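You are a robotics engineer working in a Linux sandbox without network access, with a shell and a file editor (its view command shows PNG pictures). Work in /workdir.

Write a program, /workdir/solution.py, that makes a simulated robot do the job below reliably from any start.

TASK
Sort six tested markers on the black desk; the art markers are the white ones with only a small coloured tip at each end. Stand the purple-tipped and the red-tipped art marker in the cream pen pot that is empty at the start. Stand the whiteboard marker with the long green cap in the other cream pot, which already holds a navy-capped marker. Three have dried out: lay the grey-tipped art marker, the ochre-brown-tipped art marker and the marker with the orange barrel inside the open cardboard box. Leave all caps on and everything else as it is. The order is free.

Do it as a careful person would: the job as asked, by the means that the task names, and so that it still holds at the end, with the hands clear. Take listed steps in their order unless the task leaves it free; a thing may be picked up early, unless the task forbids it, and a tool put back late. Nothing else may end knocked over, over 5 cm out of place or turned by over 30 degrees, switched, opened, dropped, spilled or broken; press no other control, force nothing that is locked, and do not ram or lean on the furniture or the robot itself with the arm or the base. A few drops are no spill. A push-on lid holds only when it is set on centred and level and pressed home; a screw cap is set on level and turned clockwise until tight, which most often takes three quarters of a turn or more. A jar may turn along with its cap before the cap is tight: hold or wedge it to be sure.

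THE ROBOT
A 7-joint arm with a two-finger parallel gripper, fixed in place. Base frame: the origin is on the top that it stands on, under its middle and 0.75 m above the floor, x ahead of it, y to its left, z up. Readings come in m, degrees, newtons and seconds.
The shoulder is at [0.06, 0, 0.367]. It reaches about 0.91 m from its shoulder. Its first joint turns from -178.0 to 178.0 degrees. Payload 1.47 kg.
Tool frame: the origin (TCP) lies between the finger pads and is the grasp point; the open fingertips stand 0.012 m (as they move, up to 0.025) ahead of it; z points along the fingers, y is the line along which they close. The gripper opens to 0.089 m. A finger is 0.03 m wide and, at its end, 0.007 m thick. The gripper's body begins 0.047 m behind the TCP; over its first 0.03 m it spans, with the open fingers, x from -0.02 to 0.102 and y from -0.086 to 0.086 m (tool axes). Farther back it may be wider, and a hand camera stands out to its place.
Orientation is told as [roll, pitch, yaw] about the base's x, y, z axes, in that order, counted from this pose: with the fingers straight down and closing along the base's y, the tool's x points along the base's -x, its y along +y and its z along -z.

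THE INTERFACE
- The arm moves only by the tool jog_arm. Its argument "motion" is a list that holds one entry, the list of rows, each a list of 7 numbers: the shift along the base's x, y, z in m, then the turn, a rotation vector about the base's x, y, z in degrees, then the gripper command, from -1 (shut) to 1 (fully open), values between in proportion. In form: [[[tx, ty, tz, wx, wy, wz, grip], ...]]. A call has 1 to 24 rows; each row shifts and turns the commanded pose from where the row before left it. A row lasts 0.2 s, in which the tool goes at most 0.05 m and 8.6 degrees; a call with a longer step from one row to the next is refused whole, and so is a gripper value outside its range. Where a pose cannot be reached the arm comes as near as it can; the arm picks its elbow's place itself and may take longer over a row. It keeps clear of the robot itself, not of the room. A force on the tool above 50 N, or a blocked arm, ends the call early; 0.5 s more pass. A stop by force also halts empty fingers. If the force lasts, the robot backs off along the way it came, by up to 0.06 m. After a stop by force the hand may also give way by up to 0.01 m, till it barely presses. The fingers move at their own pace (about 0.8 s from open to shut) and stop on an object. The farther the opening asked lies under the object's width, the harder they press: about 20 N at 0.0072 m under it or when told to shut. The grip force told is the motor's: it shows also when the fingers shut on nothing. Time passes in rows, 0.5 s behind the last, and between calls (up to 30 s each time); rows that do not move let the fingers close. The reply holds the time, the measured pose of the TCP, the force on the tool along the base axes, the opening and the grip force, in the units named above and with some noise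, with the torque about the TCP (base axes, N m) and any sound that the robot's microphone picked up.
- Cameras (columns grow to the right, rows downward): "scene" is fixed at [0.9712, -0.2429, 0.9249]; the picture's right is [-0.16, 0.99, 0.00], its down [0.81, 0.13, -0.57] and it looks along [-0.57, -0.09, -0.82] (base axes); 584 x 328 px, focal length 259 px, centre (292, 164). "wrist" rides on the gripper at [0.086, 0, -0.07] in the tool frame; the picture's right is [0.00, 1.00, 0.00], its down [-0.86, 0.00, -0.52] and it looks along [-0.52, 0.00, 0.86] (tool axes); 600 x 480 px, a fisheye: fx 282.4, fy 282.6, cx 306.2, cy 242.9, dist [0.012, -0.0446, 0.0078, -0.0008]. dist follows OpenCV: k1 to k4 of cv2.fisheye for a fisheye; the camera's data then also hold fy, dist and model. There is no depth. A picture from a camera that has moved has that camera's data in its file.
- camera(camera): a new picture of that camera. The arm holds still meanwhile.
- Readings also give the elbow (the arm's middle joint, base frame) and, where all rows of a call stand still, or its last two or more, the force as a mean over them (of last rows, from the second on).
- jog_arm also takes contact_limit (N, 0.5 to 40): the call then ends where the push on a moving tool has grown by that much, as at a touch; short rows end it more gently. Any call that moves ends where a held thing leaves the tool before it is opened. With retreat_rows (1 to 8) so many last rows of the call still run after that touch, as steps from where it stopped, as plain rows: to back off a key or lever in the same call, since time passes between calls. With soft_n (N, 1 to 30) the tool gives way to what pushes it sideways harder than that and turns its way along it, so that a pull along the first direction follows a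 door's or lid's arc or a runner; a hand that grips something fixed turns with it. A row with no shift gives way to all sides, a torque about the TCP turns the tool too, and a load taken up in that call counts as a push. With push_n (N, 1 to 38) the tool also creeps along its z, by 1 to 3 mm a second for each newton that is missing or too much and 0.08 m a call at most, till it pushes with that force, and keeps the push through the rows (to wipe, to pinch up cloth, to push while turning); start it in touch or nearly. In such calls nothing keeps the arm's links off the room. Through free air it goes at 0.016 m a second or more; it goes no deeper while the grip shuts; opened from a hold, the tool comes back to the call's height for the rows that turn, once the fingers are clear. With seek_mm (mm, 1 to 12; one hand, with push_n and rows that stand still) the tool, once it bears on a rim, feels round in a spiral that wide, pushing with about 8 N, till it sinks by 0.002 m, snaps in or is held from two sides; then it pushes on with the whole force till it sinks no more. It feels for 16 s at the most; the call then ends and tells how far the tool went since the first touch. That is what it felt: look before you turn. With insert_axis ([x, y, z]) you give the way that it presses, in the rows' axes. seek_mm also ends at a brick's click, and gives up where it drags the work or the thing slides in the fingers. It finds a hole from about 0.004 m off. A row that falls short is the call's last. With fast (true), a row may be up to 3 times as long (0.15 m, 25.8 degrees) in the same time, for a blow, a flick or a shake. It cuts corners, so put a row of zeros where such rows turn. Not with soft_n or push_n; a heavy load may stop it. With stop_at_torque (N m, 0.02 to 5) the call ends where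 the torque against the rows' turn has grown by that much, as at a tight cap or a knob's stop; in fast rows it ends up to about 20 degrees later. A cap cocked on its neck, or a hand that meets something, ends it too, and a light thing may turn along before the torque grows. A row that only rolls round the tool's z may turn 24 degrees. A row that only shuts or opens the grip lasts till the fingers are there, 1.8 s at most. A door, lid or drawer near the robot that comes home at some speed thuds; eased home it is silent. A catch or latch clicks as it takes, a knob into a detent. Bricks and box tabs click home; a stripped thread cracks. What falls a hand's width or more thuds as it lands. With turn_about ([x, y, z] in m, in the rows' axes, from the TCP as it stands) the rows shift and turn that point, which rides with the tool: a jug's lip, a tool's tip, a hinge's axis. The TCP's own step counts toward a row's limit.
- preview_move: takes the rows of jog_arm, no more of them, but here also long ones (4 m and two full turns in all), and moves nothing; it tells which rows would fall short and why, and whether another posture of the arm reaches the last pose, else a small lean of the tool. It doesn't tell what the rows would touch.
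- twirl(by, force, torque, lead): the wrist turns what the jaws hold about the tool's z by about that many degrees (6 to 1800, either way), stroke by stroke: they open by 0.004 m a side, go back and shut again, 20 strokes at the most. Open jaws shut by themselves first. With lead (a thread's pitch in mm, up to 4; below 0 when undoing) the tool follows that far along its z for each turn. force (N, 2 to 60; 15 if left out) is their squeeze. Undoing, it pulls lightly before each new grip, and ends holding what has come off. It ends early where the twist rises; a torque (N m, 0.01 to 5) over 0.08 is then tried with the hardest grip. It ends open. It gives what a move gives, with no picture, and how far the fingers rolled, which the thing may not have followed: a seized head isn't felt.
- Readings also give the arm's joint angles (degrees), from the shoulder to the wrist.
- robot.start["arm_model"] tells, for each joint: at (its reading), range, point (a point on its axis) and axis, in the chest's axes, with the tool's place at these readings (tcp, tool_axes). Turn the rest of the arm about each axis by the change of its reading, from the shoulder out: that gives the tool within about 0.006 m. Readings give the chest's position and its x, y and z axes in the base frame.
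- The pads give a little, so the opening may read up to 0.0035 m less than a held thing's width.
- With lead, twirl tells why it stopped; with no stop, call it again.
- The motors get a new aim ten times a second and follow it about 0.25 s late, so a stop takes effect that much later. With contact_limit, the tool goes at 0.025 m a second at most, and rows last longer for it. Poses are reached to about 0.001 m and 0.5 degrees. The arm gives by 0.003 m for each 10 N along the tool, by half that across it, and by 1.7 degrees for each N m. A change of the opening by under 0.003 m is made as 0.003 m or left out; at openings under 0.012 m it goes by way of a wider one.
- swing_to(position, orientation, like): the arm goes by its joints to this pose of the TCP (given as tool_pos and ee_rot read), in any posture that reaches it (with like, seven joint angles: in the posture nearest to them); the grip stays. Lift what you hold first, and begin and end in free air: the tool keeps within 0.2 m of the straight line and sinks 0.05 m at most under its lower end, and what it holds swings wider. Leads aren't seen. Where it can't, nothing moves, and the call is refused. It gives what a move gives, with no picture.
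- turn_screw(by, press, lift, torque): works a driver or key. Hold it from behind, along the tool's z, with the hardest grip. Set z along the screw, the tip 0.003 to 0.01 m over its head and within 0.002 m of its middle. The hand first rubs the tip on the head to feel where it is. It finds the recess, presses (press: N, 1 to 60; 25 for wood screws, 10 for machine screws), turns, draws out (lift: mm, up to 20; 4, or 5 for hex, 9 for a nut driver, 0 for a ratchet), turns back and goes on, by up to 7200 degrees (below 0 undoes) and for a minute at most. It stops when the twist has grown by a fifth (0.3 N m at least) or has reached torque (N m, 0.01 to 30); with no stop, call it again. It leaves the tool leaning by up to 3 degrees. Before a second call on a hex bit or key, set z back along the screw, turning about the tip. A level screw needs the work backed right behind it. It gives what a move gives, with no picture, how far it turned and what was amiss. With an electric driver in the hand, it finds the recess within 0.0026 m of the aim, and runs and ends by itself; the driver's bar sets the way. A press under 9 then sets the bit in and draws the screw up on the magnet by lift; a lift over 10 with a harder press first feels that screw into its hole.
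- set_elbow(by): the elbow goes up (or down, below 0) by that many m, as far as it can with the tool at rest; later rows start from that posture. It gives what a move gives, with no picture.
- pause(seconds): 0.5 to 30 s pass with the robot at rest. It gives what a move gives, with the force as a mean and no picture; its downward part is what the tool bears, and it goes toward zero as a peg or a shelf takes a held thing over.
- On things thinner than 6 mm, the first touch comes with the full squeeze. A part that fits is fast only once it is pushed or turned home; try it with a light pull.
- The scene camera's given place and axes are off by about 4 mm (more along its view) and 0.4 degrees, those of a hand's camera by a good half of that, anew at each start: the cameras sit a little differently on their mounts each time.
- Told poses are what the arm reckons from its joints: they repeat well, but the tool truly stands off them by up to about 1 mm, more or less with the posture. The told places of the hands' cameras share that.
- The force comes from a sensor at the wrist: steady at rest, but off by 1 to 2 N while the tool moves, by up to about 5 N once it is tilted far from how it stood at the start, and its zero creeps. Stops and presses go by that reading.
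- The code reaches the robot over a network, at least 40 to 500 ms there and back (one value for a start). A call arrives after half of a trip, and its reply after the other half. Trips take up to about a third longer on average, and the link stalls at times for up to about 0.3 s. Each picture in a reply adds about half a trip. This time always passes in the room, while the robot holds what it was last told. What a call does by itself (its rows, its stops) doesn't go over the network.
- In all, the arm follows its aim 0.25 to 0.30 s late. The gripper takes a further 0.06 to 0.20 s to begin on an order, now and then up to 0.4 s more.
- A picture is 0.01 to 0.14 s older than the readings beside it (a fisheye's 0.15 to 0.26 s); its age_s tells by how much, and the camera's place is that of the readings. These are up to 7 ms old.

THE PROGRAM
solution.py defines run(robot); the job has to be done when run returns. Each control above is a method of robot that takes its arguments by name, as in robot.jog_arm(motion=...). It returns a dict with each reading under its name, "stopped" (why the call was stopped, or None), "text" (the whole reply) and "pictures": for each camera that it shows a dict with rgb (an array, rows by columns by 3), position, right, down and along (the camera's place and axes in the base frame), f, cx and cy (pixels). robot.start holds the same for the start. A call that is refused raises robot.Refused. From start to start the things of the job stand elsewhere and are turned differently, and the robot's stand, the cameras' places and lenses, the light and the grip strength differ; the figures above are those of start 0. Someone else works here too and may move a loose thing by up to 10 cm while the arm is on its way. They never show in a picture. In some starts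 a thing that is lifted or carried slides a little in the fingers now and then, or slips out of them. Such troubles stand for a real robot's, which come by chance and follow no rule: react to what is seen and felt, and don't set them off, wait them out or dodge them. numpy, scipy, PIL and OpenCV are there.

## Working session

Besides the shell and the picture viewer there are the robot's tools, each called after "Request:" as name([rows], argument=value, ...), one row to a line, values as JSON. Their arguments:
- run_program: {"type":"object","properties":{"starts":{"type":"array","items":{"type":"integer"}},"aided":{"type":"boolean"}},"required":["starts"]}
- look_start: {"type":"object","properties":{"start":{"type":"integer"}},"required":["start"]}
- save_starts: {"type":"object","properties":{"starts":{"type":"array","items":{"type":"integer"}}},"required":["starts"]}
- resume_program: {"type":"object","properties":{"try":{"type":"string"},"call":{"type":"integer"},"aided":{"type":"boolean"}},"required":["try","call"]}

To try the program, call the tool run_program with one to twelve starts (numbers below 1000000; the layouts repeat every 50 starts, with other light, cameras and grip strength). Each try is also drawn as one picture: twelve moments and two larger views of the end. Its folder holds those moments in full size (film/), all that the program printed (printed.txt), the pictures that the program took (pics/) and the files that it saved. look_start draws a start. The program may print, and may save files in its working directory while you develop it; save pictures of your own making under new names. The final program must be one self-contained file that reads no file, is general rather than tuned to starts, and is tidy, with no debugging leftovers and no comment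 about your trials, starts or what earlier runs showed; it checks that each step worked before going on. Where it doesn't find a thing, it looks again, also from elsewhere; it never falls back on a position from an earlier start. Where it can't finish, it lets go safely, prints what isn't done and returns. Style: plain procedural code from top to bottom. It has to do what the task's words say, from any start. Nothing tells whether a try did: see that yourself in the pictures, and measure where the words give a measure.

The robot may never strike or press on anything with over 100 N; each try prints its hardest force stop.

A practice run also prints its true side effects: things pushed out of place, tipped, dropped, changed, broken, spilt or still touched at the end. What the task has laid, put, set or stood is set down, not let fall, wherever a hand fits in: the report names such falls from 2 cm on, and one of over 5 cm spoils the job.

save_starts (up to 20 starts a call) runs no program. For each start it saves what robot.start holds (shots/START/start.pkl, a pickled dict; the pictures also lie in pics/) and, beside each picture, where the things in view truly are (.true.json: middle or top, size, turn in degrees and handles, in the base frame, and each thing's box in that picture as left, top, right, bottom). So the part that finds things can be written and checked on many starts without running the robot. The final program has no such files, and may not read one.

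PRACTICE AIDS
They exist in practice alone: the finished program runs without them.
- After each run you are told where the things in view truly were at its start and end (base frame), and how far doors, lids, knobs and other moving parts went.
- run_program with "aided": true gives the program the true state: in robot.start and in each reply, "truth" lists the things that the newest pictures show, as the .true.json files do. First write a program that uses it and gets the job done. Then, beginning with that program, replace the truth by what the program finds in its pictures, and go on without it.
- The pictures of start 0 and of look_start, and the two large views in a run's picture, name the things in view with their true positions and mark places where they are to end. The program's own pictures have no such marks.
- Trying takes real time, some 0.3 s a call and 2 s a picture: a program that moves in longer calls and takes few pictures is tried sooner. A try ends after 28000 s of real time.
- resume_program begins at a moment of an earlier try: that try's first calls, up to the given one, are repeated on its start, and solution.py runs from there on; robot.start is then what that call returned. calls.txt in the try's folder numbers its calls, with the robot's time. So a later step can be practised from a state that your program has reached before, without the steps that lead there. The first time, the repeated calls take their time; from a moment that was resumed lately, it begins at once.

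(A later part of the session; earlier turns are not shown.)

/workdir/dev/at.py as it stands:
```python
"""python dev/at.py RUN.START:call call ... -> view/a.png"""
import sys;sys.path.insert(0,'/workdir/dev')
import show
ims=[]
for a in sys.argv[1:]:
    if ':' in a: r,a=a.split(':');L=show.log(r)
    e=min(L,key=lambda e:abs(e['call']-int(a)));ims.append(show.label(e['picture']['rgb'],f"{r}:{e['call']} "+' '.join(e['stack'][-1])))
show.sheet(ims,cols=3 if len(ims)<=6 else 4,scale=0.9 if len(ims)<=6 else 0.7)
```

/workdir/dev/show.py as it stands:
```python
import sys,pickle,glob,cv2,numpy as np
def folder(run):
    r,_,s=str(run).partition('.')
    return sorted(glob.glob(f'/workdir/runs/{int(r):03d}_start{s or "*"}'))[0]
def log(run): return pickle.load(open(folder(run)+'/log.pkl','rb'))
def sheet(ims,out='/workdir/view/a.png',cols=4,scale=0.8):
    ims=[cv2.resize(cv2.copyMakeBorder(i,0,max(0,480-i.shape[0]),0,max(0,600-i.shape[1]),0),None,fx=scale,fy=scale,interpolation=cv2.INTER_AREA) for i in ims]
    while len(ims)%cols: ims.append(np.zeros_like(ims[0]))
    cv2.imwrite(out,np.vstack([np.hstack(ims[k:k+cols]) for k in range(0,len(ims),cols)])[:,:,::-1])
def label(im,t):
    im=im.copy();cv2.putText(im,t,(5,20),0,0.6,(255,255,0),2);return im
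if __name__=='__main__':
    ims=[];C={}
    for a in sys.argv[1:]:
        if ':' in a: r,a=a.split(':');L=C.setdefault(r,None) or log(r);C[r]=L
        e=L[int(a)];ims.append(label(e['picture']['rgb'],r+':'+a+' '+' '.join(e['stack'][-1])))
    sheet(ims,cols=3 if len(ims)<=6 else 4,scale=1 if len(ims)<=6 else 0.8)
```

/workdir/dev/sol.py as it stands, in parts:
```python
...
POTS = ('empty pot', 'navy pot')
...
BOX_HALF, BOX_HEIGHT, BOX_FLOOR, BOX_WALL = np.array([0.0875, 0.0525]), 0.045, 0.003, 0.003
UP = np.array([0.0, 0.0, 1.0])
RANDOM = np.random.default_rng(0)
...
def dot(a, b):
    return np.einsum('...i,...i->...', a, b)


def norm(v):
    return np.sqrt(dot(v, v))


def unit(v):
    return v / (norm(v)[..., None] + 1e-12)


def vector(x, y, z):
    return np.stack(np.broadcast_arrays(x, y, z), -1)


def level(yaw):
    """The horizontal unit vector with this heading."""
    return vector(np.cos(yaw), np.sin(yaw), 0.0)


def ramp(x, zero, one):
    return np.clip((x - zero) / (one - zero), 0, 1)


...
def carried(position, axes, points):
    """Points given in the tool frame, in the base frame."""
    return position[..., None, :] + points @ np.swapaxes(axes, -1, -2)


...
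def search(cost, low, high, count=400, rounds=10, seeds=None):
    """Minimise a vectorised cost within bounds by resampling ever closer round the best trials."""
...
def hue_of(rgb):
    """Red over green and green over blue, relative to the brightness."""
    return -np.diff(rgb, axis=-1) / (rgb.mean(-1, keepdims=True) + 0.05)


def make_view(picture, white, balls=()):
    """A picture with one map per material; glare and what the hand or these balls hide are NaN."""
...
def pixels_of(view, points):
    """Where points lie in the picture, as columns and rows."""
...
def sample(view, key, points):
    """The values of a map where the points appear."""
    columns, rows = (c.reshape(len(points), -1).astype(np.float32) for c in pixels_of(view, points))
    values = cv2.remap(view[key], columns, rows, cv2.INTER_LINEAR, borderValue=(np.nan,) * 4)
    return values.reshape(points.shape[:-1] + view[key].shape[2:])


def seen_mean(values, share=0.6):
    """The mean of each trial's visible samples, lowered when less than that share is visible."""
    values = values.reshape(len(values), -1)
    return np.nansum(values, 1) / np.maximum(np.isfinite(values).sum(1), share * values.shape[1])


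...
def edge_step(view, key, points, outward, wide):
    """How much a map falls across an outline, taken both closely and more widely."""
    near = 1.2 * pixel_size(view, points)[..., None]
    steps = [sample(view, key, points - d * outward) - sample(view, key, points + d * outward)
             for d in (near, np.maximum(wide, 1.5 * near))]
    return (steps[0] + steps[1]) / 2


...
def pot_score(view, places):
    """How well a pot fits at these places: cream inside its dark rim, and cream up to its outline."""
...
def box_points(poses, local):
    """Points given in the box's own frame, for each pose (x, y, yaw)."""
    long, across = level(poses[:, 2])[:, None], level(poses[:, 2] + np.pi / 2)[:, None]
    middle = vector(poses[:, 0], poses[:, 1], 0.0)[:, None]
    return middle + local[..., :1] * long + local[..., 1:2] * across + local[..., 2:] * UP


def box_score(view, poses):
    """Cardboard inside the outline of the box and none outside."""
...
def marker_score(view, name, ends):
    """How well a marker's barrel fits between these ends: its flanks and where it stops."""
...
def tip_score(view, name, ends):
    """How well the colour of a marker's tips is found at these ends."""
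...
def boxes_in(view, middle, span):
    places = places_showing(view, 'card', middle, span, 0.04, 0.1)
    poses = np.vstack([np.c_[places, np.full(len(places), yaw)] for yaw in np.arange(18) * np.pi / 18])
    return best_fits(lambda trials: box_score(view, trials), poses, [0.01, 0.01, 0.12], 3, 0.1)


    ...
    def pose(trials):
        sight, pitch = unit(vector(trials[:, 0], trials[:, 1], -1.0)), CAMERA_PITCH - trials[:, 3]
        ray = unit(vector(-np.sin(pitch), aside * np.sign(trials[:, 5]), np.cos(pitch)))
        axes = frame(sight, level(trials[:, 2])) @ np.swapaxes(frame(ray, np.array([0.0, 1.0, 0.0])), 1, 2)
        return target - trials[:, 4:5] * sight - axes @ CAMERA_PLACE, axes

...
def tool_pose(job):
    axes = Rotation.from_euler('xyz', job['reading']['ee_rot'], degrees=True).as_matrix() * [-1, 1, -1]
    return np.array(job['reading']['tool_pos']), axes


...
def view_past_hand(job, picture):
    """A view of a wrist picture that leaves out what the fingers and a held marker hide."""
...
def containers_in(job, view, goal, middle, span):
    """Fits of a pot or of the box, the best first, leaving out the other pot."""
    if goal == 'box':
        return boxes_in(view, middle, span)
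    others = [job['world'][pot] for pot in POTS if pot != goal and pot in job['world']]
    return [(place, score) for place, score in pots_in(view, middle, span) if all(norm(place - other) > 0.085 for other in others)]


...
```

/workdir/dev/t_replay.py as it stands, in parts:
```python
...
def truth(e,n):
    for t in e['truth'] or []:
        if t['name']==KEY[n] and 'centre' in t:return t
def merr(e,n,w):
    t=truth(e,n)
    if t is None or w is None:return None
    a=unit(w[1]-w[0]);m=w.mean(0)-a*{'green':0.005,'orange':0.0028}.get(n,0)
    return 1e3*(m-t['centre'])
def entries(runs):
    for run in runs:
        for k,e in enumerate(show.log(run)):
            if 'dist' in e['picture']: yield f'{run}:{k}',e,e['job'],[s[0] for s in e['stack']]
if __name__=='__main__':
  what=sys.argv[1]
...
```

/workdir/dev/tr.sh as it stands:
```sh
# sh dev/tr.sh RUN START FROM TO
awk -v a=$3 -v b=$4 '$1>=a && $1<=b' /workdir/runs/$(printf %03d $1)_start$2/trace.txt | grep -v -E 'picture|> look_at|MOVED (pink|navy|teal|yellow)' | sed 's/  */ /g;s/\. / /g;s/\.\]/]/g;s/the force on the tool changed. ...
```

```bash
cd /workdir && sh dev/tr.sh 11 50 138 180; sh dev/tr.sh 11 75 176 222; python dev/at.py 11.50:157 171 180 11.75:192 11.57:115 11.86:212
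```

```text
138 233.6 jog [ 0.768 -0.174 0.245] [ -2 60 -17 42 -3 73 77] w 0.0320 F [-0.1 0.2 -0.4] 
140 237.9 jog [ 0.533 -0.485 0.139] [-27 58 -25 67 8 60 90] w 0.0320 F [-0.3 -0.1 -0.1] 
142 242.5 < note_marker brown True 0.85 ERR mm [3.2 0.8 0.3] yaw -0.0 tilt 90/90
142 242.5 < hover_over brown True 
143 242.5 jog [ 0.534 -0.486 0.07 ] [-28 65 -24 64 9 54 91] w 0.0320 F [-0.1 0 0.1] 
144 244.4 jog [ 0.535 -0.487 0.029] [-29 70 -23 62 10 52 91] w 0.0320 F [-0.1 0.1 -0.1] 
145 247.0 jog [ 0.534 -0.487 0.029] [-29 70 -23 62 10 52 91] w 0.0148 F [-0.3 0.1 0.1] 
146 248.5 jog [ 0.534 -0.486 0.139] [-28 57 -23 66 6 60 91] w 0.0148 F [-0.3 0.2 0 ] 
146 250.4 < pick_up brown True 
146 250.4 > put_down box
146 250.4 < plan_rest brown box ([-0.001, -0.014, 3.109, 0.009, 0.182], 2.844) 
148 250.4 jog [ 0.286 -0.157 0.231] [-18 -14 -24 146 4 67 145] w 0.0148 F [0.1 0.2 0 ] 
150 256.5 < note_held None ERR mm [ 2.4 0.6 -0.9] yaw 0.2 tilt 91/89
150 256.5 < note_container box True 0.71 0.26 ERR mm [2.3 0 ] yaw -0.2
150 256.5 < note_contents box None orange ERR mm [ 3.5 -1.9 -1 ] yaw -0.6 tilt 90/90
150 256.5 < plan_rest brown box ([0.001, -0.014, 3.126, 0.009, 0.178], 2.815) 
150 256.5 > lower_onto box
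152 256.5 jog [ 0.223 -0.173 0.131] [-19 -10 -22 164 -24 40 119] w 0.0148 F [-0.3 0.1 0 ] 
154 261.8 < note_held None ERR mm [ 2.1 1.2 -1.3] yaw -0.3 tilt 90/90
154 261.8 < still_in_line box True 
155 261.8 jog [ 0.222 -0.173 0.103] [-19 -3 -23 165 -25 32 120] w 0.0148 F [-0.2 -0.2 0.1] 
157 265.3 < note_held None ERR mm [ 1.4 1.1 -0.9] yaw 0.2 tilt 90/90
157 265.3 < note_container box True 0.65 0.36 ERR mm [17.3 12.3] yaw -0.1
157 265.3 < still_in_line box True 
158 265.3 jog [ 0.238 -0.161 0.099] [-16 -1 -20 163 -20 32 121] w 0.0148 F [-0.5 0.1 0 ] 
159 267.5 jog [ 0.238 -0.161 0.065] [-17 9 -20 163 -19 23 121] w 0.0148 F [-0.4 0 -0.3] STOP stopped in row 9: 
160 270.0 jog [ 0.237 -0.161 0.133] [-16 -10 -21 164 -22 41 122] w 0.0148 F [-0.9 -0.1 0.1] 
160 271.4 < lower_onto box False 
162 271.4 jog [ 0.353 -0.175 0.215] [-11 -8 -13 145 -18 53 133] w 0.0148 F [ 0 -0.3 -0.1] 
164 274.6 < note_held None ERR mm [ 2.3 1.6 -0.8] yaw -0.8 tilt 88/81
164 274.6 < note_container box True 0.81 0.31 ERR mm [ 2.8 -0.5] yaw -0.1
164 274.6 < note_contents box None orange ERR mm [ 3.4 0.4 -1 ] yaw 0.3 tilt 90/90
164 274.6 < plan_rest brown box ([0.002, -0.014, 3.117, 0.009, 0.175], 2.785) 
164 274.6 > lower_onto box
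166 274.6 jog [ 0.223 -0.173 0.132] [-19 -11 -22 165 -24 40 120] w 0.0148 F [ 0.1 0 -0.3] 
168 279.5 < note_held None ERR mm [ 1.4 1.3 -0.7] yaw -0.3 tilt 90/79
168 279.5 < still_in_line box True 
169 279.5 jog [ 0.223 -0.174 0.102] [-19 -2 -22 164 -24 32 120] w 0.0148 F [-0.3 0.1 0.1] 
171 283.0 < note_held None ERR mm [ 2 1.5 -1.2] yaw -0.4 tilt 90/79
171 283.0 < note_container box True 0.67 0.41 ERR mm [17.7 12.1] yaw -0.4
171 283.0 < still_in_line box True 
172 283.0 jog [ 0.238 -0.16 0.099] [-17 -0 -20 163 -21 32 122] w 0.0148 F [-0.2 0.2 -0.3] 
173 285.3 jog [ 0.239 -0.161 0.053] [-17 13 -19 162 -20 20 124] w 0.0148 F [-0.5 0 2.6] STOP stopped in row 11: 
174 288.3 jog [ 0.239 -0.161 0.053] [-17 13 -19 162 -20 20 124] w 0.0204 F [-0.1 0.1 0.2] 
175 290.0 jog [ 0.238 -0.161 0.132] [-16 -10 -20 164 -21 40 122] w 0.0204 F [0 0.1 0.1] 
175 291.6 < lower_onto box True 
175 291.6 < put_down box True 
175 291.6 > check_inside brown box
176 291.6 jog [ 0.238 -0.161 0.132] [-16 -10 -20 164 -21 41 122] w 0.0888 F [-0.2 0.1 0.1] 
178 293.3 jog [ 0.283 -0.14 0.165] [-14 -8 -11 155 -16 52 157] w 0.0888 F [-0.6 0.2 0.2] 
180 296.5 < note_container box True 0.67 0.20 ERR mm [ 2 -0.8] yaw 0.3
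180 296.5 < note_contents box None orange ERR mm [ 2.5 -0 -1 ] yaw 0.7 tilt 90/90 brown NOT SEEN
176 286.5 < note_marker grey True 0.74 ERR mm [-3.4 2.1 0.3] yaw 0.9 tilt 90/90
176 286.5 < note_marker brown True 0.84 ERR mm [-0.8 0.4 0.3] yaw -0.0 tilt 90/90
176 286.5 < hover_over brown True 
177 286.5 jog [0.743 0.033 0.069] [-18 68 30 62 -18 56 -85] w 0.0316 F [-0.3 -0.2 0.2] 
178 288.2 jog [0.742 0.033 0.029] [-17 72 29 60 -19 53 -85] w 0.0316 F [-0.5 -0.4 0.1] 
179 290.4 jog [0.742 0.033 0.029] [-17 73 29 59 -18 54 -86] w 0.0149 F [ 0 -0.4 0.3] 
180 291.7 jog [0.742 0.033 0.139] [-20 61 33 63 -18 62 -83] w 0.0149 F [-0.8 -0.6 -0.4] 
180 293.3 < pick_up brown True 
180 293.3 > put_down box
180 293.3 < plan_rest brown box ([0.002, -0.017, 3.107, 0.005, 0.053], 2.016) 
182 293.3 jog [0.536 0.14 0.206] [ 6 24 14 105 -10 66 34] w 0.0149 F [ 0.4 0.2 -0.1] 
183 298.4 jog [0.315 0.129 0.234] [ 11 -10 12 143 7 69 132] w 0.0149 F [0.1 0.4 0.2] 
185 303.2 < note_held None ERR mm [0.4 0.3 0.7] yaw 0.2 tilt 90/91
185 303.2 < note_container box True 0.76 0.29 ERR mm [-1.5 -0.1] yaw 0.2
185 303.2 < note_contents box None orange ERR mm [-1.6 1.7 -1 ] yaw -0.8 tilt 90/90
185 303.2 < plan_rest brown box ([0.001, -0.017, 3.119, 0.005, 0.057], 2.028) 
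185 303.2 > lower_onto box
187 303.2 jog [0.322 0.057 0.133] [ 7 -9 11 165 -20 31 116] w 0.0149 F [ 0.3 -0.6 0.1] 
189 307.8 < note_held None ERR mm [-0.5 0.5 1.2] yaw -0.1 tilt 90/91
189 307.8 < still_in_line box True 
190 307.8 jog [0.322 0.056 0.102] [ 4 -1 11 164 -30 24 124] w 0.0149 F [ 0.4 -0.1 0.2] 
192 311.2 < note_held None ERR mm [-0.5 -0 0.3] yaw -0.1 tilt 90/91
192 311.2 < note_container box True 0.58 0.23 ERR mm [-1.3 16.2] yaw -1.4
192 311.2 < still_in_line box True 
193 311.2 jog [0.322 0.073 0.098] [ 6 1 13 162 -30 26 130] w 0.0149 F [ 0.1 -0.2 0.1] 
194 313.0 jog [0.322 0.072 0.056] [ 8 13 7 159 -48 19 144] w 0.0149 F [-0.1 -0.6 3 ] STOP stopped in row 11: 
195 315.8 jog [0.322 0.072 0.132] [ 8 -8 14 164 -18 32 120] w 0.0149 F [ 0.2 0 -0.1] 
195 317.2 < lower_onto box False 
197 317.2 jog [0.325 0.088 0.248] [ 7 -6 6 136 7 79 89] w 0.0149 F [0.6 0.3 0.1] 
199 320.2 < note_held None ERR mm [ 1.9 -0.1 3.1] yaw -10.3 tilt 106/120
199 320.2 < note_container box True 0.74 0.33 ERR mm [-1.5 -1.6] yaw 0.4
199 320.2 < note_contents box None orange ERR mm [-0.8 1.7 -1 ] yaw -0.1 tilt 90/90
199 320.2 < plan_rest brown box ([0.001, -0.017, 3.13, 0.005, 0.06], 2.043) 
199 320.2 > lower_onto box
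201 320.2 jog [0.321 0.055 0.132] [ 6 -9 12 165 -20 31 116] w 0.0149 F [ 0.4 -0.1 -0.1] 
203 324.7 < note_held None ERR mm [0.1 0.4 2.9] yaw -0.3 tilt 90/106
203 324.7 < still_in_line box True 
204 324.7 jog [0.322 0.057 0.102] [ 3 -1 13 164 -29 24 123] w 0.0149 F [ 0.2 -0.3 0.1] 
206 328.1 < note_held None ERR mm [0 1.1 2.8] yaw -0.3 tilt 90/107
206 328.1 < note_container box True 0.61 0.24 ERR mm [-1 16.6] yaw -0.5
206 328.1 < still_in_line box True 
207 328.1 jog [0.323 0.073 0.098] [ 5 1 14 162 -30 25 128] w 0.0149 F [ 0 -0.2 0 ] 
208 330.0 jog [0.322 0.073 0.056] [ 7 13 8 159 -49 19 144] w 0.0149 F [-0.1 -0.1 2.9] STOP stopped in row 11: 
209 332.7 jog [0.322 0.074 0.132] [ 7 -8 15 164 -18 32 118] w 0.0149 F [ 0.3 -0.2 -0.1] 
209 334.2 < lower_onto box False 
211 334.2 jog [0.273 0.206 0.2 ] [ 20 6 29 134 -8 74 146] w 0.0149 F [0.4 0.5 0.2] 
213 337.1 < note_held None ERR mm [0.6 1.6 2.4] yaw 3.8 tilt 74/90
213 337.1 < note_container box True 0.79 0.28 ERR mm [-1.7 -0.8] yaw 0.1
213 337.1 < note_contents box None orange ERR mm [-1 1.6 -1 ] yaw -0.4 tilt 90/90
213 337.1 < plan_rest brown box ([0.001, -0.017, 3.105, 0.005, 0.053], 2.035) 
213 337.1 > lower_onto box
215 337.1 jog [0.321 0.056 0.132] [ 6 -9 12 165 -20 31 117] w 0.0149 F [-0.3 -0.1 0.1] 
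217 341.9 < note_held None ERR mm [-0.5 1.3 3.4] yaw -0.0 tilt 90/107
217 341.9 < still_in_line box True 
218 341.9 jog [0.322 0.056 0.101] [ 3 -1 13 164 -30 24 126] w 0.0149 F [ 0.6 -0.1 0.4] 
220 345.4 < note_held None ERR mm [-0.6 0.6 2.6] yaw -0.1 tilt 90/107
220 345.4 < note_container box True 0.61 0.23 ERR mm [ 2.6 -3.7] yaw -0.1
220 345.4 < still_in_line box True 
221 345.4 jog [0.326 0.053 0.098] [ 2 1 12 164 -32 24 126] w 0.0149 F [ 0.2 -0.3 0.4] 
222 346.8 jog [0.326 0.053 0.037] [ 7 18 2 157 -59 16 150] w 0.0149 F [0.1 0.2 1.4] 
```

View /workdir/view/a.png

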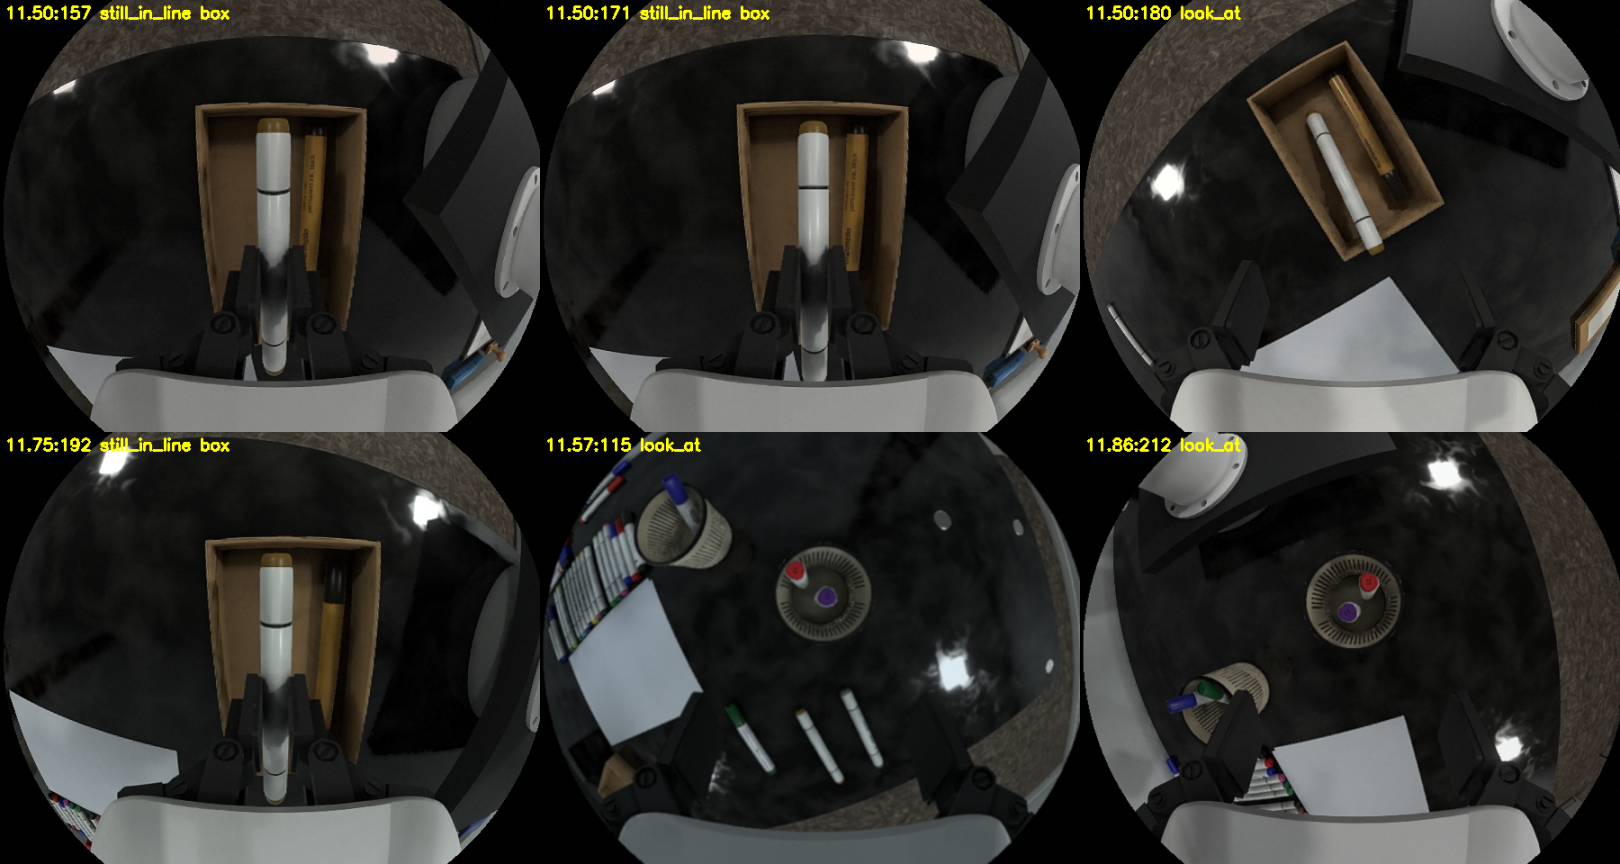

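```bash
cd /workdir && cat > dev/t_stage2.py <<'E'
from t_replay import *
np.set_printoptions(precision=2)
res={}
for tag,e,job,st in entries(sys.argv[1:]):
    if st[-1]!='still_in_line' or not job['held']:continue
    g=e['stack'][-1][1];z=job['reading']['tool_pos'][2]
    t=truth(e,g) if g!='desk' else None
    if not t or z>(0.115 if g=='box' else 0.27) or z<0.08:continue
    v=view_past_hand(job,e['picture']);w=job['world'][g]
    f=box_score if g=='box' else pot_score
    sc=lambda p:f(v,p)
    def tight(w):
        b=np.array([0.005,0.005,0.03])[:len(w)];p,c=search(lambda p:-sc(p),w-b,w+b,count=100,rounds=5);return p,-c
    p,s=tight(w);fits=containers_in(job,v,g,w,0.14)
    if not fits:continue
    near=min([x for x in fits if x[1]>0.44] or fits[:1],key=lambda x:norm(x[0][:2]-w[:2])) if g!='box' else fits[0]
    er=lambda p:1e3*norm(p[:2]-t['centre'][:2])
    moved=[tight(w+np.append(d*level(a)[:2],0)[:len(w)])[1] for d in(0.015,0.03,0.06) for a in RANDOM.uniform(0,6.3,2)]
    res.setdefault(g=='box',[]).append([er(w),er(p),er(near[0]),s,near[1]-s,*moved])
    if er(near[0])>6 or s<0.4:print(tag,g,np.array(res[g=='box'][-1]))
for k,r in res.items():
    print('box' if k else 'pot',len(r),'cols: before, tight, free err, tight score, gain, moved15 x2, moved30 x2, moved60 x2');print(np.percentile(r,[0,10,50,90,100],axis=0))
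E
python dev/t_stage2.py 11.50 11.51 11.53 11.54 11.55 11.57 11.63 11.64 11.74 11.75 11.86 11.88 9.4 9.6 9.11 9.17 9.27 9.32 2>/dev/null
cat > dev/t_maps.py <<'E'
from t_replay import *
ims=[]
for a in sys.argv[1:]:
    r,c=a.split(':');e=min(show.log(r),key=lambda e:abs(e['call']-int(c)));job=e['job'];v=view_past_hand(job,e['picture'])
    g=[s[-1] for s in e['stack'] if s[-1] in POTS][-1];t=np.array(truth(e,g)['centre']);u,w=map(int,pixels_of(v,t*[1,1,0]+0.1*UP))
    f=lambda m:cv2.resize(np.uint8(255*np.clip(np.nan_to_num(m[w-70:w+70,u-70:u+70]),0,1)),None,fx=3,fy=3,interpolation=0)
    g3=lambda m:np.dstack([f(m)]*3)
    ims.append(np.hstack([f(v['rgb']*1.5),g3(v['cream']),g3(v['yellow']*2.5),g3(hue_of(v['rgb'])[...,0]*2.5+0.25)]));print(a,job['white'],pot_score(v,t[None,:2]))
cv2.imwrite('view/a.png',np.vstack(ims)[...,::-1])
E
python dev/t_maps.py 11.57:115 11.86:212
```

```text
11.50:24 navy pot [ 3.1   5.91  6.02  0.58 -0.01  0.13  0.04  0.18  0.23  0.1   0.1 ]
11.50:29 box [ 2.3   2.53 21.23  0.59  0.07  0.42  0.66  0.05  0.14  0.01  0.15]
11.50:32 box [ 2.84  3.95 21.44  0.6   0.07  0.35  0.47  0.41  0.58  0.    0.  ]
11.51:30 box [4.74 2.25 8.78 0.55 0.01 0.22 0.62 0.25 0.06 0.06 0.06]
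11.57:10 box [ 7.49  7.48  7.22  0.59 -0.    0.4   0.41  0.13  0.12  0.1   0.04]
11.57:15 empty pot [ 4.    7.81  7.8   0.69 -0.    0.16  0.27  0.12  0.09  0.09  0.12]
11.57:20 empty pot [3.4  7.03 8.57 0.63 0.   0.25 0.27 0.1  0.14 0.07 0.1 ]
11.57:31 navy pot [6.04 6.99 9.03 0.53 0.05 0.05 0.27 0.18 0.1  0.07 0.12]
11.57:36 box [ 6.53  7.04  7.2   0.59 -0.01  0.41  0.56  0.26  0.33  0.11  0.31]
11.74:20 box [ 5.95  4.9   7.43  0.73 -0.05  0.45  0.13  0.04  0.31  0.21  0.1 ]
11.74:30 empty pot [3.89 5.83 6.33 0.67 0.03 0.58 0.13 0.14 0.16 0.16 0.11]
11.75:10 box [ 0.71  2.85 19.8   0.6   0.    0.3   0.22  0.37  0.19  0.01  0.23]
11.75:35 box [ 1.5   1.87 16.25  0.62 -0.04  0.44  0.44  0.25  0.06  0.13  0.34]
11.75:38 box [ 2.19  4.53 16.63  0.6   0.    0.36  0.38  0.12  0.1   0.4   0.04]
11.86:20 box [ 4.05  3.93  7.7   0.76 -0.12  0.38  0.35  0.17  0.17 -0.01  0.07]
11.88:16 box [ 1.68  1.77  6.12  0.78 -0.15  0.6   0.49  0.04  0.16  0.07  0.02]
9.4:20 box [ 3.63  3.07  8.21  0.67 -0.25  0.35  0.37  0.39  0.17  0.07  0.18]
9.4:53 box [ 1.5   4.8   6.61  0.55 -0.    0.37  0.11  0.44  0.07  0.3   0.04]
9.6:33 box [ 0.78  5.47 20.68  0.68 -0.03  0.61  0.56  0.27  0.02  0.04  0.07]
9.6:41 box [ 0.86  0.39 15.5   0.68 -0.    0.38  0.55  0.13 -0.03  0.11  0.41]
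9.11:13 box [ 3.55  4.18  6.09  0.68 -0.04  0.23  0.41  0.16  0.39  0.02  0.04]
9.11:41 empty pot [3.71 5.22 7.69 0.52 0.04 0.12 0.26 0.11 0.12 0.1  0.14]
9.17:31 box [ 3.81  4.89  6.51  0.62 -0.05  0.51  0.42  0.26  0.17  0.1   0.07]
9.27:39 box [ 0.81  1.55 30.77  0.56  0.03  0.36  0.36  0.07  0.08  0.12  0.02]
9.32:36 box [ 1.61  1.75  6.41  0.62 -0.02  0.5   0.34  0.56  0.32  0.14  0.1 ]
box 66 cols: before, tight, free err, tight score, gain, moved15 x2, moved30 x2, moved60 x2
[[ 0.71  0.39  0.42  0.43 -0.25 -0.05  0.11  0.03 -0.03 -0.01  0.  ]
 [ 1.3   1.54  1.68  0.51 -0.06  0.22  0.22  0.04  0.03  0.01  0.02]
 [ 2.89  3.15  4.48  0.63 -0.    0.37  0.37  0.19  0.16  0.07  0.07]
 [ 5.42  5.47 15.88  0.78  0.01  0.51  0.56  0.44  0.36  0.22  0.24]
 [27.92 29.19 30.77  0.85  0.07  0.64  0.66  0.56  0.58  0.4   0.41]]
pot 54 cols: before, tight, free err, tight score, gain, moved15 x2, moved30 x2, moved60 x2
[[ 0.2   0.21  0.2   0.49 -0.02  0.05  0.04  0.04  0.    0.    0.  ]
 [ 0.65  0.81  0.77  0.53 -0.    0.13  0.13  0.09  0.08  0.07  0.08]
 [ 2.22  2.87  3.02  0.65 -0.    0.28  0.28  0.15  0.13  0.11  0.11]
 [ 3.91  5.63  5.95  0.8   0.01  0.47  0.42  0.23  0.23  0.15  0.15]
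 [ 6.04  7.81  9.03  0.87  0.1   0.6   0.72  0.28  0.29  0.16  0.21]]
11.57:115 [147.8 161.4 167.7] [0.4]
11.86:212 [150.1 153.5 152.4] [0.5]
```

View /workdir/view/a.png

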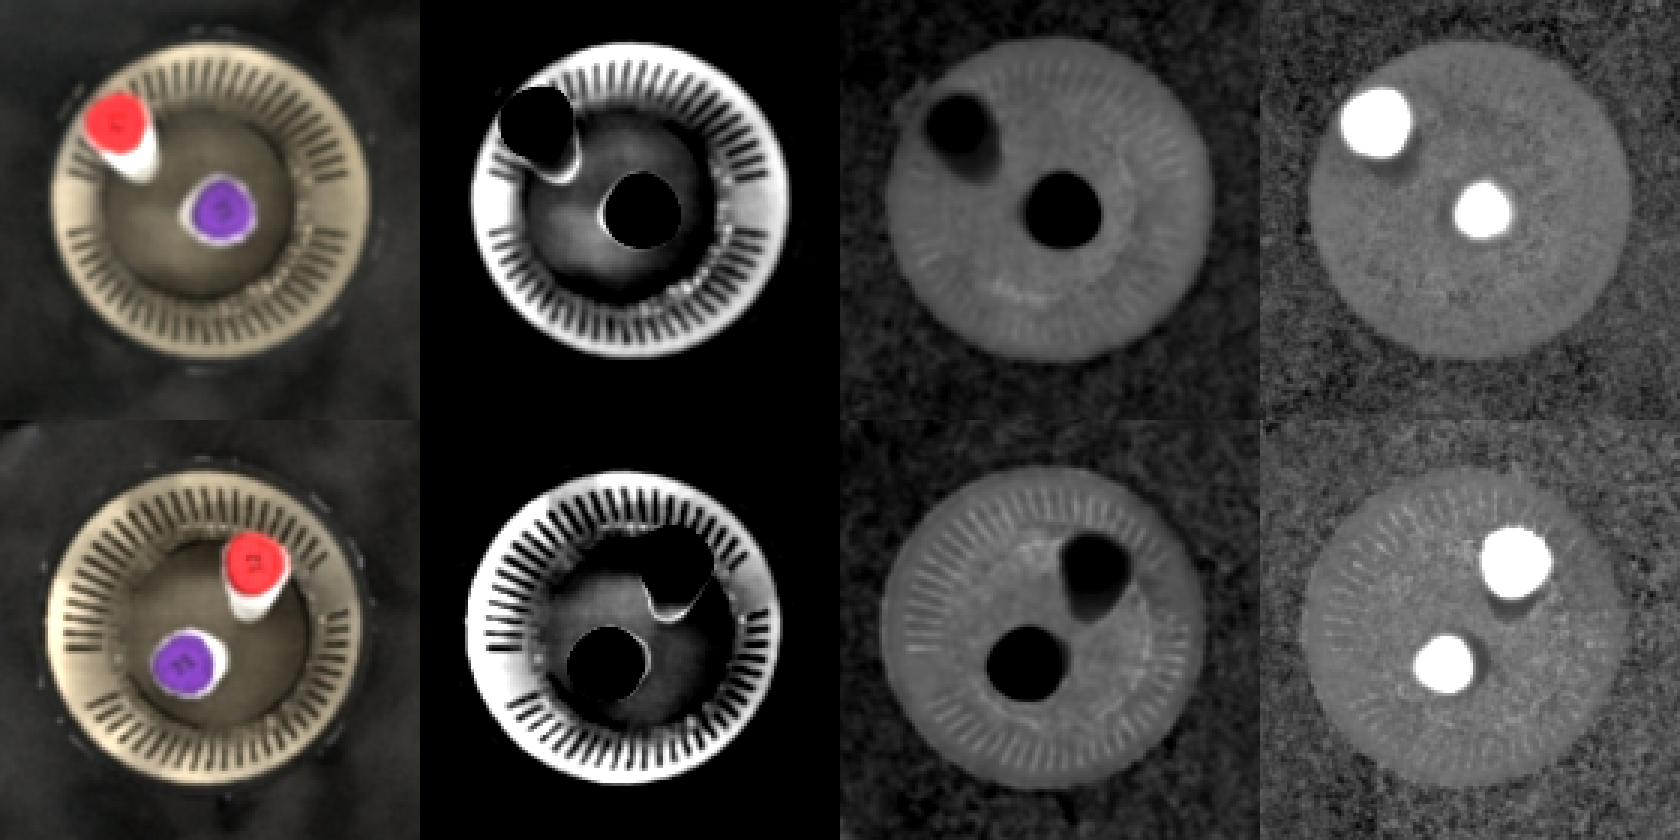

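```bash
cd /workdir && cat > dev/t_rel.py <<'E'
from t_replay import *
np.set_printoptions(precision=1)
def held_tight(view,name,position,axes,expected):
    along=unit(expected[1]-expected[0])
    def ends_for(c):return expected+c[:,:1,None]*along+c[:,1:2,None]*np.cross(along,[0,1,0])+c[:,2:,None]*np.array([0,1,0])
    def cost(c):
        ends=carried(position,axes,ends_for(c));return -marker_score(view,name,ends)-0.3*tip_score(view,name,ends)+0.02*norm(c/[0.01,0.002,0.01])
    b=np.array([0.007,0.002,0.006]);c,v=search(cost,-b,b,count=200)
    return ends_for(c[None])[0],c
res={}
for tag,e,job,st in entries(sys.argv[1:]):
    if st[-1]!='still_in_line' or not job['held']:continue
    g=e['stack'][-1][1];z=job['reading']['tool_pos'][2];n=job['held']
    t=truth(e,g) if g!='desk' else None
    if not t or z<0.08 or not truth(e,n):continue
    stage=1 if z>(0.115 if g=='box' else 0.27) else 2
    v=view_past_hand(job,e['picture']);w=job['world'][g];p,a=tool_pose(job)
    f=box_score if g=='box' else pot_score
    b=np.array([0.008,0.008,0.03])[:len(w)];q,c=search(lambda p:-f(v,p),w-b,w+b,count=200,rounds=6)
    ht,ch=held_tight(make_view(e['picture'],job['white']),n,p,a,job['in hand'])
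    d=level(w[2]) if g=='box' else unit(a[:,0]*[1,1,0]) ;d=d*np.sign(dot(d,a[:,0]));D=np.array([d,np.cross(UP,d)])[:,:2]
    c0,c1=(D@(1e3*(x[:2]-t['centre'][:2])) for x in(w,q));m0,m1=(D@merr(e,n,carried(p,a,x))[:2] for x in(job['in hand'],ht))
    res.setdefault((g=='box',stage),[]).append(np.r_[c0-m0,c1-m0,c1-m1,c0,c1,m0,m1])
    if g=='box' and max(abs(c0-m0)[0],abs(c1-m0)[0],abs(c1-m1)[0])>5.5:print(tag,n,stage,res[(True,stage)][-1])
for k,r in sorted(res.items()):
    print('box' if k[0] else 'pot','stage',k[1],len(r),'(along, across): look-kin, tight-kin, tight-tight | look, tight, kin, tightheld');print(np.mean(r,0));print(np.std(r,0));print(np.abs(r).max(0))
E
python dev/t_rel.py 11.50 11.51 11.53 11.54 11.55 11.57 11.63 11.64 11.74 11.75 11.86 11.88 2>/dev/null
```

```text
11.50:9 orange 2 [ 2.3  2.3  6.  -1.6  3.7 -1.5  0.6  2.7  4.2 -1.3 -1.7  0.3  0.5  0.2]
11.50:28 brown 1 [ 0.6  1.   4.9  0.5  5.6 -0.8 -1.7  1.5  2.5  1.  -2.4  0.5 -3.1  1.8]
11.50:32 brown 2 [ 0.7  2.   3.6  2.2  7.7  0.5 -1.8  2.2  1.1  2.4 -2.5  0.2 -6.6  1.9]
11.50:54 grey 1 [-25.4   2.3 -21.2  -0.2 -23.6  -0.5 -27.9   1.9 -23.6  -0.6  -2.4  -0.4   0.   -0.2]
11.50:55 grey 2 [-25.5   1.9 -26.6  -1.  -26.    0.  -27.9   1.9 -29.   -1.   -2.4  -0.   -3.   -1. ]
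11.50:58 grey 2 [ 1.  -1.2  5.3 -0.8  5.5  0.3 -1.9 -1.4  2.4 -1.1 -2.9 -0.3 -3.1 -1.4]
11.51:34 grey 1 [ 2.5  4.   5.8  2.8  1.7  4.3 -1.   4.1  2.3  2.9 -3.5  0.1  0.6 -1.4]
11.51:35 grey 2 [ 2.5  3.9  5.8  2.1  1.4  3.6 -1.   4.1  2.3  2.3 -3.5  0.2  0.9 -1.3]
11.55:30 brown 2 [ 3.6  2.3  5.6 -0.7  5.7 -1.3 -0.2  2.9  1.8 -0.1 -3.8  0.6 -3.9  1.2]
11.55:34 grey 1 [ 1.9  3.   6.   1.   5.2 -0.5 -1.2  3.1  2.9  1.1 -3.1  0.1 -2.3  1.6]
11.55:35 grey 2 [ 2.2  3.   5.6  1.2  4.6  2.2 -1.2  3.1  2.3  1.3 -3.3  0.1 -2.4 -0.9]
11.75:37 brown 1 [ 1.7 -1.9  4.9  0.6  8.2  1.4  1.3 -1.8  4.5  0.8 -0.4  0.2 -3.7 -0.6]
11.75:38 brown 2 [ 2.4 -2.   5.2  1.6  8.4  2.4  1.3 -1.8  4.2  1.8 -1.1  0.2 -4.2 -0.5]
pot stage 1 36 (along, across): look-kin, tight-kin, tight-tight | look, tight, kin, tightheld
[ 0.6 -0.3 -0.2  0.2  0.1 -0.9  0.5 -0.1 -0.3  0.4 -0.1  0.3 -0.4  1.3]
[1.9 2.  3.  1.5 2.5 1.9 2.  1.9 3.3 1.8 0.7 0.9 1.4 2. ]
[5.5 5.1 8.7 4.3 7.  5.9 5.6 6.  8.5 4.1 1.6 2.1 3.3 6.6]
pot stage 2 36 (along, across): look-kin, tight-kin, tight-tight | look, tight, kin, tightheld
[ 0.5 -0.3  1.3  0.4  1.6 -0.5  0.5 -0.1  1.3  0.7  0.   0.3 -0.3  1.2]
[1.9 2.  3.3 1.6 2.5 1.7 2.  1.9 3.5 1.9 0.8 0.8 1.5 1.7]
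[4.8 5.1 9.  3.5 7.3 4.  5.6 6.  8.5 4.2 2.  1.9 3.6 4.6]
box stage 1 41 (along, across): look-kin, tight-kin, tight-tight | look, tight, kin, tightheld
[-0.   1.3  1.3  0.5  0.7  0.  -0.4  1.3  1.   0.4 -0.4 -0.1  0.2  0.4]
[4.5 2.6 4.3 2.1 4.6 1.9 4.8 2.8 4.3 2.2 1.9 0.5 2.5 1.7]
[25.4  6.9 21.2  5.2 23.6  4.3 27.9  6.8 23.6  4.8  4.8  1.8  6.1  5.3]
box stage 2 41 (along, across): look-kin, tight-kin, tight-tight | look, tight, kin, tightheld
[-0.   1.2  1.2  0.4  0.8  0.2 -0.4  1.3  0.8  0.4 -0.3  0.   0.   0.2]
[4.5 2.6 5.1 2.4 5.  2.3 4.8 2.8 5.1 2.6 1.9 0.5 2.7 1.8]
[25.5  6.9 26.6  5.9 26.   6.3 27.9  6.8 29.   5.6  4.9  1.8  6.6  4.4]
```

```bash
cd /workdir && grep -h "note_container box" runs/011_*/trace.txt | wc -l; grep -n -E "picture 5[0-4]|note_container box" runs/011_start50/trace.txt | sed -n '12,30p' | cut -c1-120; cat > dev/t_boxfit.py <<'E'
from t_replay import *
ims=[]
def draw(im,v,pose,col):
    for z in(0,BOX_HEIGHT):
        c=box_points(pose[None],np.array([[1,1,0],[1,-1,0],[-1,-1,0],[-1,1,0],[1,1,0]])*[*BOX_HALF,0]+z*UP)[0]
        for A,B in zip(c,c[1:]):
            for x,y in zip(*pixels_of(v,np.linspace(A,B,25 if z else 8))):cv2.circle(im,(int(x),int(y)),1,col,-1)
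for a in sys.argv[1:]:
    r,k=a.split(':');e=show.log(r)[int(k)];job=e['job'];v=view_past_hand(job,e['picture']);t=truth(e,'box');T=np.array([*t['centre'][:2],np.radians(t['yaw'])])
    f=boxes_in(v,job['world']['box'],0.14);im=(255*(e['picture']['rgb']/255.)**0.6).astype(np.uint8);im[np.isnan(v['light'])]//=3
    draw(im,v,T,(0,255,0));draw(im,v,f[0][0],(255,0,0));ims.append(show.label(im,'%s %.2f true %.2f'%(a,f[0][1],box_score(v,T[None])[0])))
show.sheet(ims,cols=3,scale=1)
E
python dev/t_boxfit.py 11.50:53 11.50:29 11.75:10
```

```text
149
339:204 319.0    < note_container box True 0.61 0.22 ERR mm [ 3.4 -0.1] yaw 0.2
344:208 323.0    < note_container box True 0.67 0.27 ERR mm [3.4 1.9] yaw -0.1
349:212 326.5    < note_container box True 0.59 0.19 ERR mm [3.  2.3] yaw -0.6
393:248 367.9     picture 50 wrist
397:252 374.0     picture 51 wrist
408:257 381.9     picture 52 wrist
420:265 396.2     picture 53 wrist
422:265 396.2    < note_container box True 0.65 0.23 ERR mm [22.3 16.8] yaw -0.1
427:269 401.6      picture 54 wrist
433:272 405.1      < note_container box True 0.61 0.31 ERR mm [2.4 3.3] yaw -0.2
441:277 409.9    < note_container box True 0.74 0.19 ERR mm [0.5 2.3] yaw -0.4
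452:284 418.2      < note_container box True 0.63 0.23 ERR mm [-3.9 -1.6] yaw -0.2
466:293 431.1    < note_container box True 0.56 0.21 ERR mm [-2.  -3.6] yaw -0.7
489:309 445.5    < note_container box True 0.60 0.21 ERR mm [3.3 0.3] yaw -0.4
494:313 449.6    < note_container box True 0.64 0.24 ERR mm [3.6 2.1] yaw -0.3
499:317 453.2    < note_container box True 0.59 0.18 ERR mm [2.7 2.7] yaw -0.1
564:373 517.1    < note_container box True 0.65 0.23 ERR mm [ 0.9 -1.5] yaw -0.3
569:377 521.1    < note_container box True 0.68 0.29 ERR mm [3.2 1.7] yaw -0.7
574:381 525.1    < note_container box True 0.56 0.16 ERR mm [0.9 1.4] yaw -0.8
```

View /workdir/view/a.png

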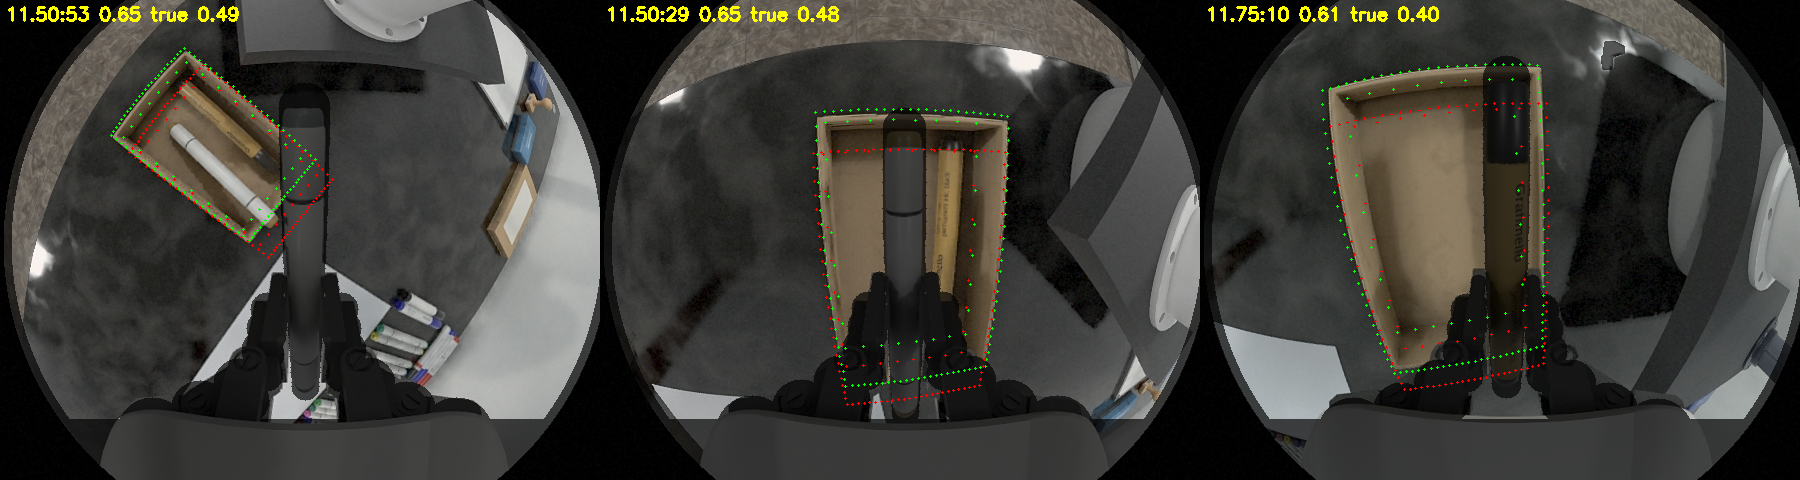

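```bash
cd /workdir && cat > dev/t_box2.py <<'E'
from t_replay import *
import sol,pickle,os
from multiprocessing import Pool
np.set_printoptions(precision=2)
def make(pen,wide):
    def box_score(view, poses):
        long, short = np.linspace(-0.85, 0.85, 7), np.linspace(-0.75, 0.75, 5)
        local = np.vstack([vector(long, side, 0.0) for side in (-1, 1)] + [vector(side, short, 0.0) for side in (-1, 1)])
        foot = box_points(poses, local * [*BOX_HALF, 0])
        outward = box_points(poses * [0, 0, 1], np.trunc(local))
        from_outside = dot(view['position'] - foot, outward) > 0
        outline = foot + np.where(from_outside, 0, BOX_HEIGHT)[..., None] * UP
        edges = seen_mean(edge_step(view, 'card', outline, outward, wide), 0.5)
        beyond = seen_mean(np.hstack([sample(view, 'card', outline + d * outward) for d in (0.01, 0.018)]), 0.3)
        filled = seen_mean(sample(view, 'card', box_points(poses, local * [0.05, 0.02, 0] + BOX_HEIGHT * UP)), 0.3)
        return (edges - pen * beyond) * ramp(filled, 0.02, 0.15)
    return box_score
CFG=[(0,0.008,0.08,0.25),(1,0.008,0.08,0.25),(0,0.008,0.06,0.14),(1,0.008,0.06,0.14),(1,0.005,0.07,0.18)]
def one(run):
    out=[]
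    for tag,e,job,st in entries([run]):
        t=truth(e,'box')
        if t is None or 'box' not in job['world'] or not any(s[-1]=='box' for s in e['stack'][-2:]) or job['reading']['tool_pos'][2]<0.08:continue
        if tag.startswith('11.50') and 33<int(tag.split(':')[1])<50:continue
        v=view_past_hand(job,e['picture']);hue=hue_of(cv2.GaussianBlur(v['rgb'],(0,0),0.8));base=v['card']/np.maximum(ramp(v['light'],0.08,0.25),1e-6)
        rgb=cv2.GaussianBlur(e['picture']['rgb'].astype(np.float32),(0,0),0.6)/job['white'].astype(np.float32);hue=hue_of(cv2.GaussianBlur(rgb,(0,0),0.8));red,yellow=hue[...,0],hue[...,1]
        base=ramp(yellow, 0.13, 0.22) * ramp(red, 0.12, 0.20) * ramp(red, 0.60, 0.45)
        row=[]
        for pen,wide,l0,l1 in CFG:
            sol.box_score=make(pen,wide);f=boxes_in(dict(v,card=(base*ramp(v['light'],l0,l1)).astype(np.float32)),job['world']['box'],0.09)
            row.append([1e3*norm(f[0][0][:2]-t['centre'][:2]),f[0][1],f[1][1] if len(f)>1 else 0])
        out.append((tag,st[-1],row))
    return out
if __name__=='__main__':
    R=sum(Pool(2).map(one,sys.argv[1:]),[])
    for kind in('look_at','still_in_line'):
        A=np.array([r[2] for r in R if r[1]==kind]);print(kind,len(A))
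        for k,c in enumerate(CFG):print(c,'err',np.percentile(A[:,k,0],[50,90,99,100]),'n>10:',(A[:,k,0]>10).sum(),'score',np.percentile(A[:,k,1],[0,5,50]),'second',np.percentile(A[:,k,2],[50,100]))
E
time OMP_NUM_THREADS=1 python dev/t_box2.py 11.50 11.51 11.53 11.54 11.55 11.57 11.63 11.64 11.74 11.75 11.86 11.88 9.4 9.6 9.27 9.32 2>&1 | grep -v Warn | tail -14
```

```text
look_at 123
(0, 0.008, 0.08, 0.25) err [ 2.56  4.8   7.37 27.92] n>10: 1 score [0.53 0.59 0.72] second [0.19 0.4 ]
(1, 0.008, 0.08, 0.25) err [2.69 4.96 7.13 7.43] n>10: 0 score [0.52 0.58 0.72] second [0.06 0.23]
(0, 0.008, 0.06, 0.14) err [2.47 4.75 6.66 7.57] n>10: 0 score [0.61 0.64 0.76] second [0.22 0.38]
(1, 0.008, 0.06, 0.14) err [2.43 4.94 6.66 7.57] n>10: 0 score [0.58 0.65 0.75] second [0.05 0.22]
(1, 0.005, 0.07, 0.18) err [2.33 4.85 6.41 6.68] n>10: 0 score [0.53 0.57 0.77] second [0.03 0.24]
still_in_line 121
(0, 0.008, 0.08, 0.25) err [ 4.17 15.85 30.27 45.3 ] n>10: 15 score [0.41 0.46 0.64] second [0.14 0.43]
(1, 0.008, 0.08, 0.25) err [ 3.77  8.11 24.7  26.43] n>10: 7 score [0.41 0.45 0.63] second [0.02 0.22]
(0, 0.008, 0.06, 0.14) err [ 3.1   5.92 20.35 21.02] n>10: 3 score [0.52 0.56 0.72] second [0.16 0.35]
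(1, 0.008, 0.06, 0.14) err [ 3.07  5.8  10.83 20.75] n>10: 2 score [0.52 0.56 0.71] second [0.02 0.22]
(1, 0.005, 0.07, 0.18) err [2.6  4.53 5.74 6.43] n>10: 0 score [0.58 0.63 0.75] second [0.   0.19]
real	1m5.953s
user	2m3.000s
sys	0m1.286s
```

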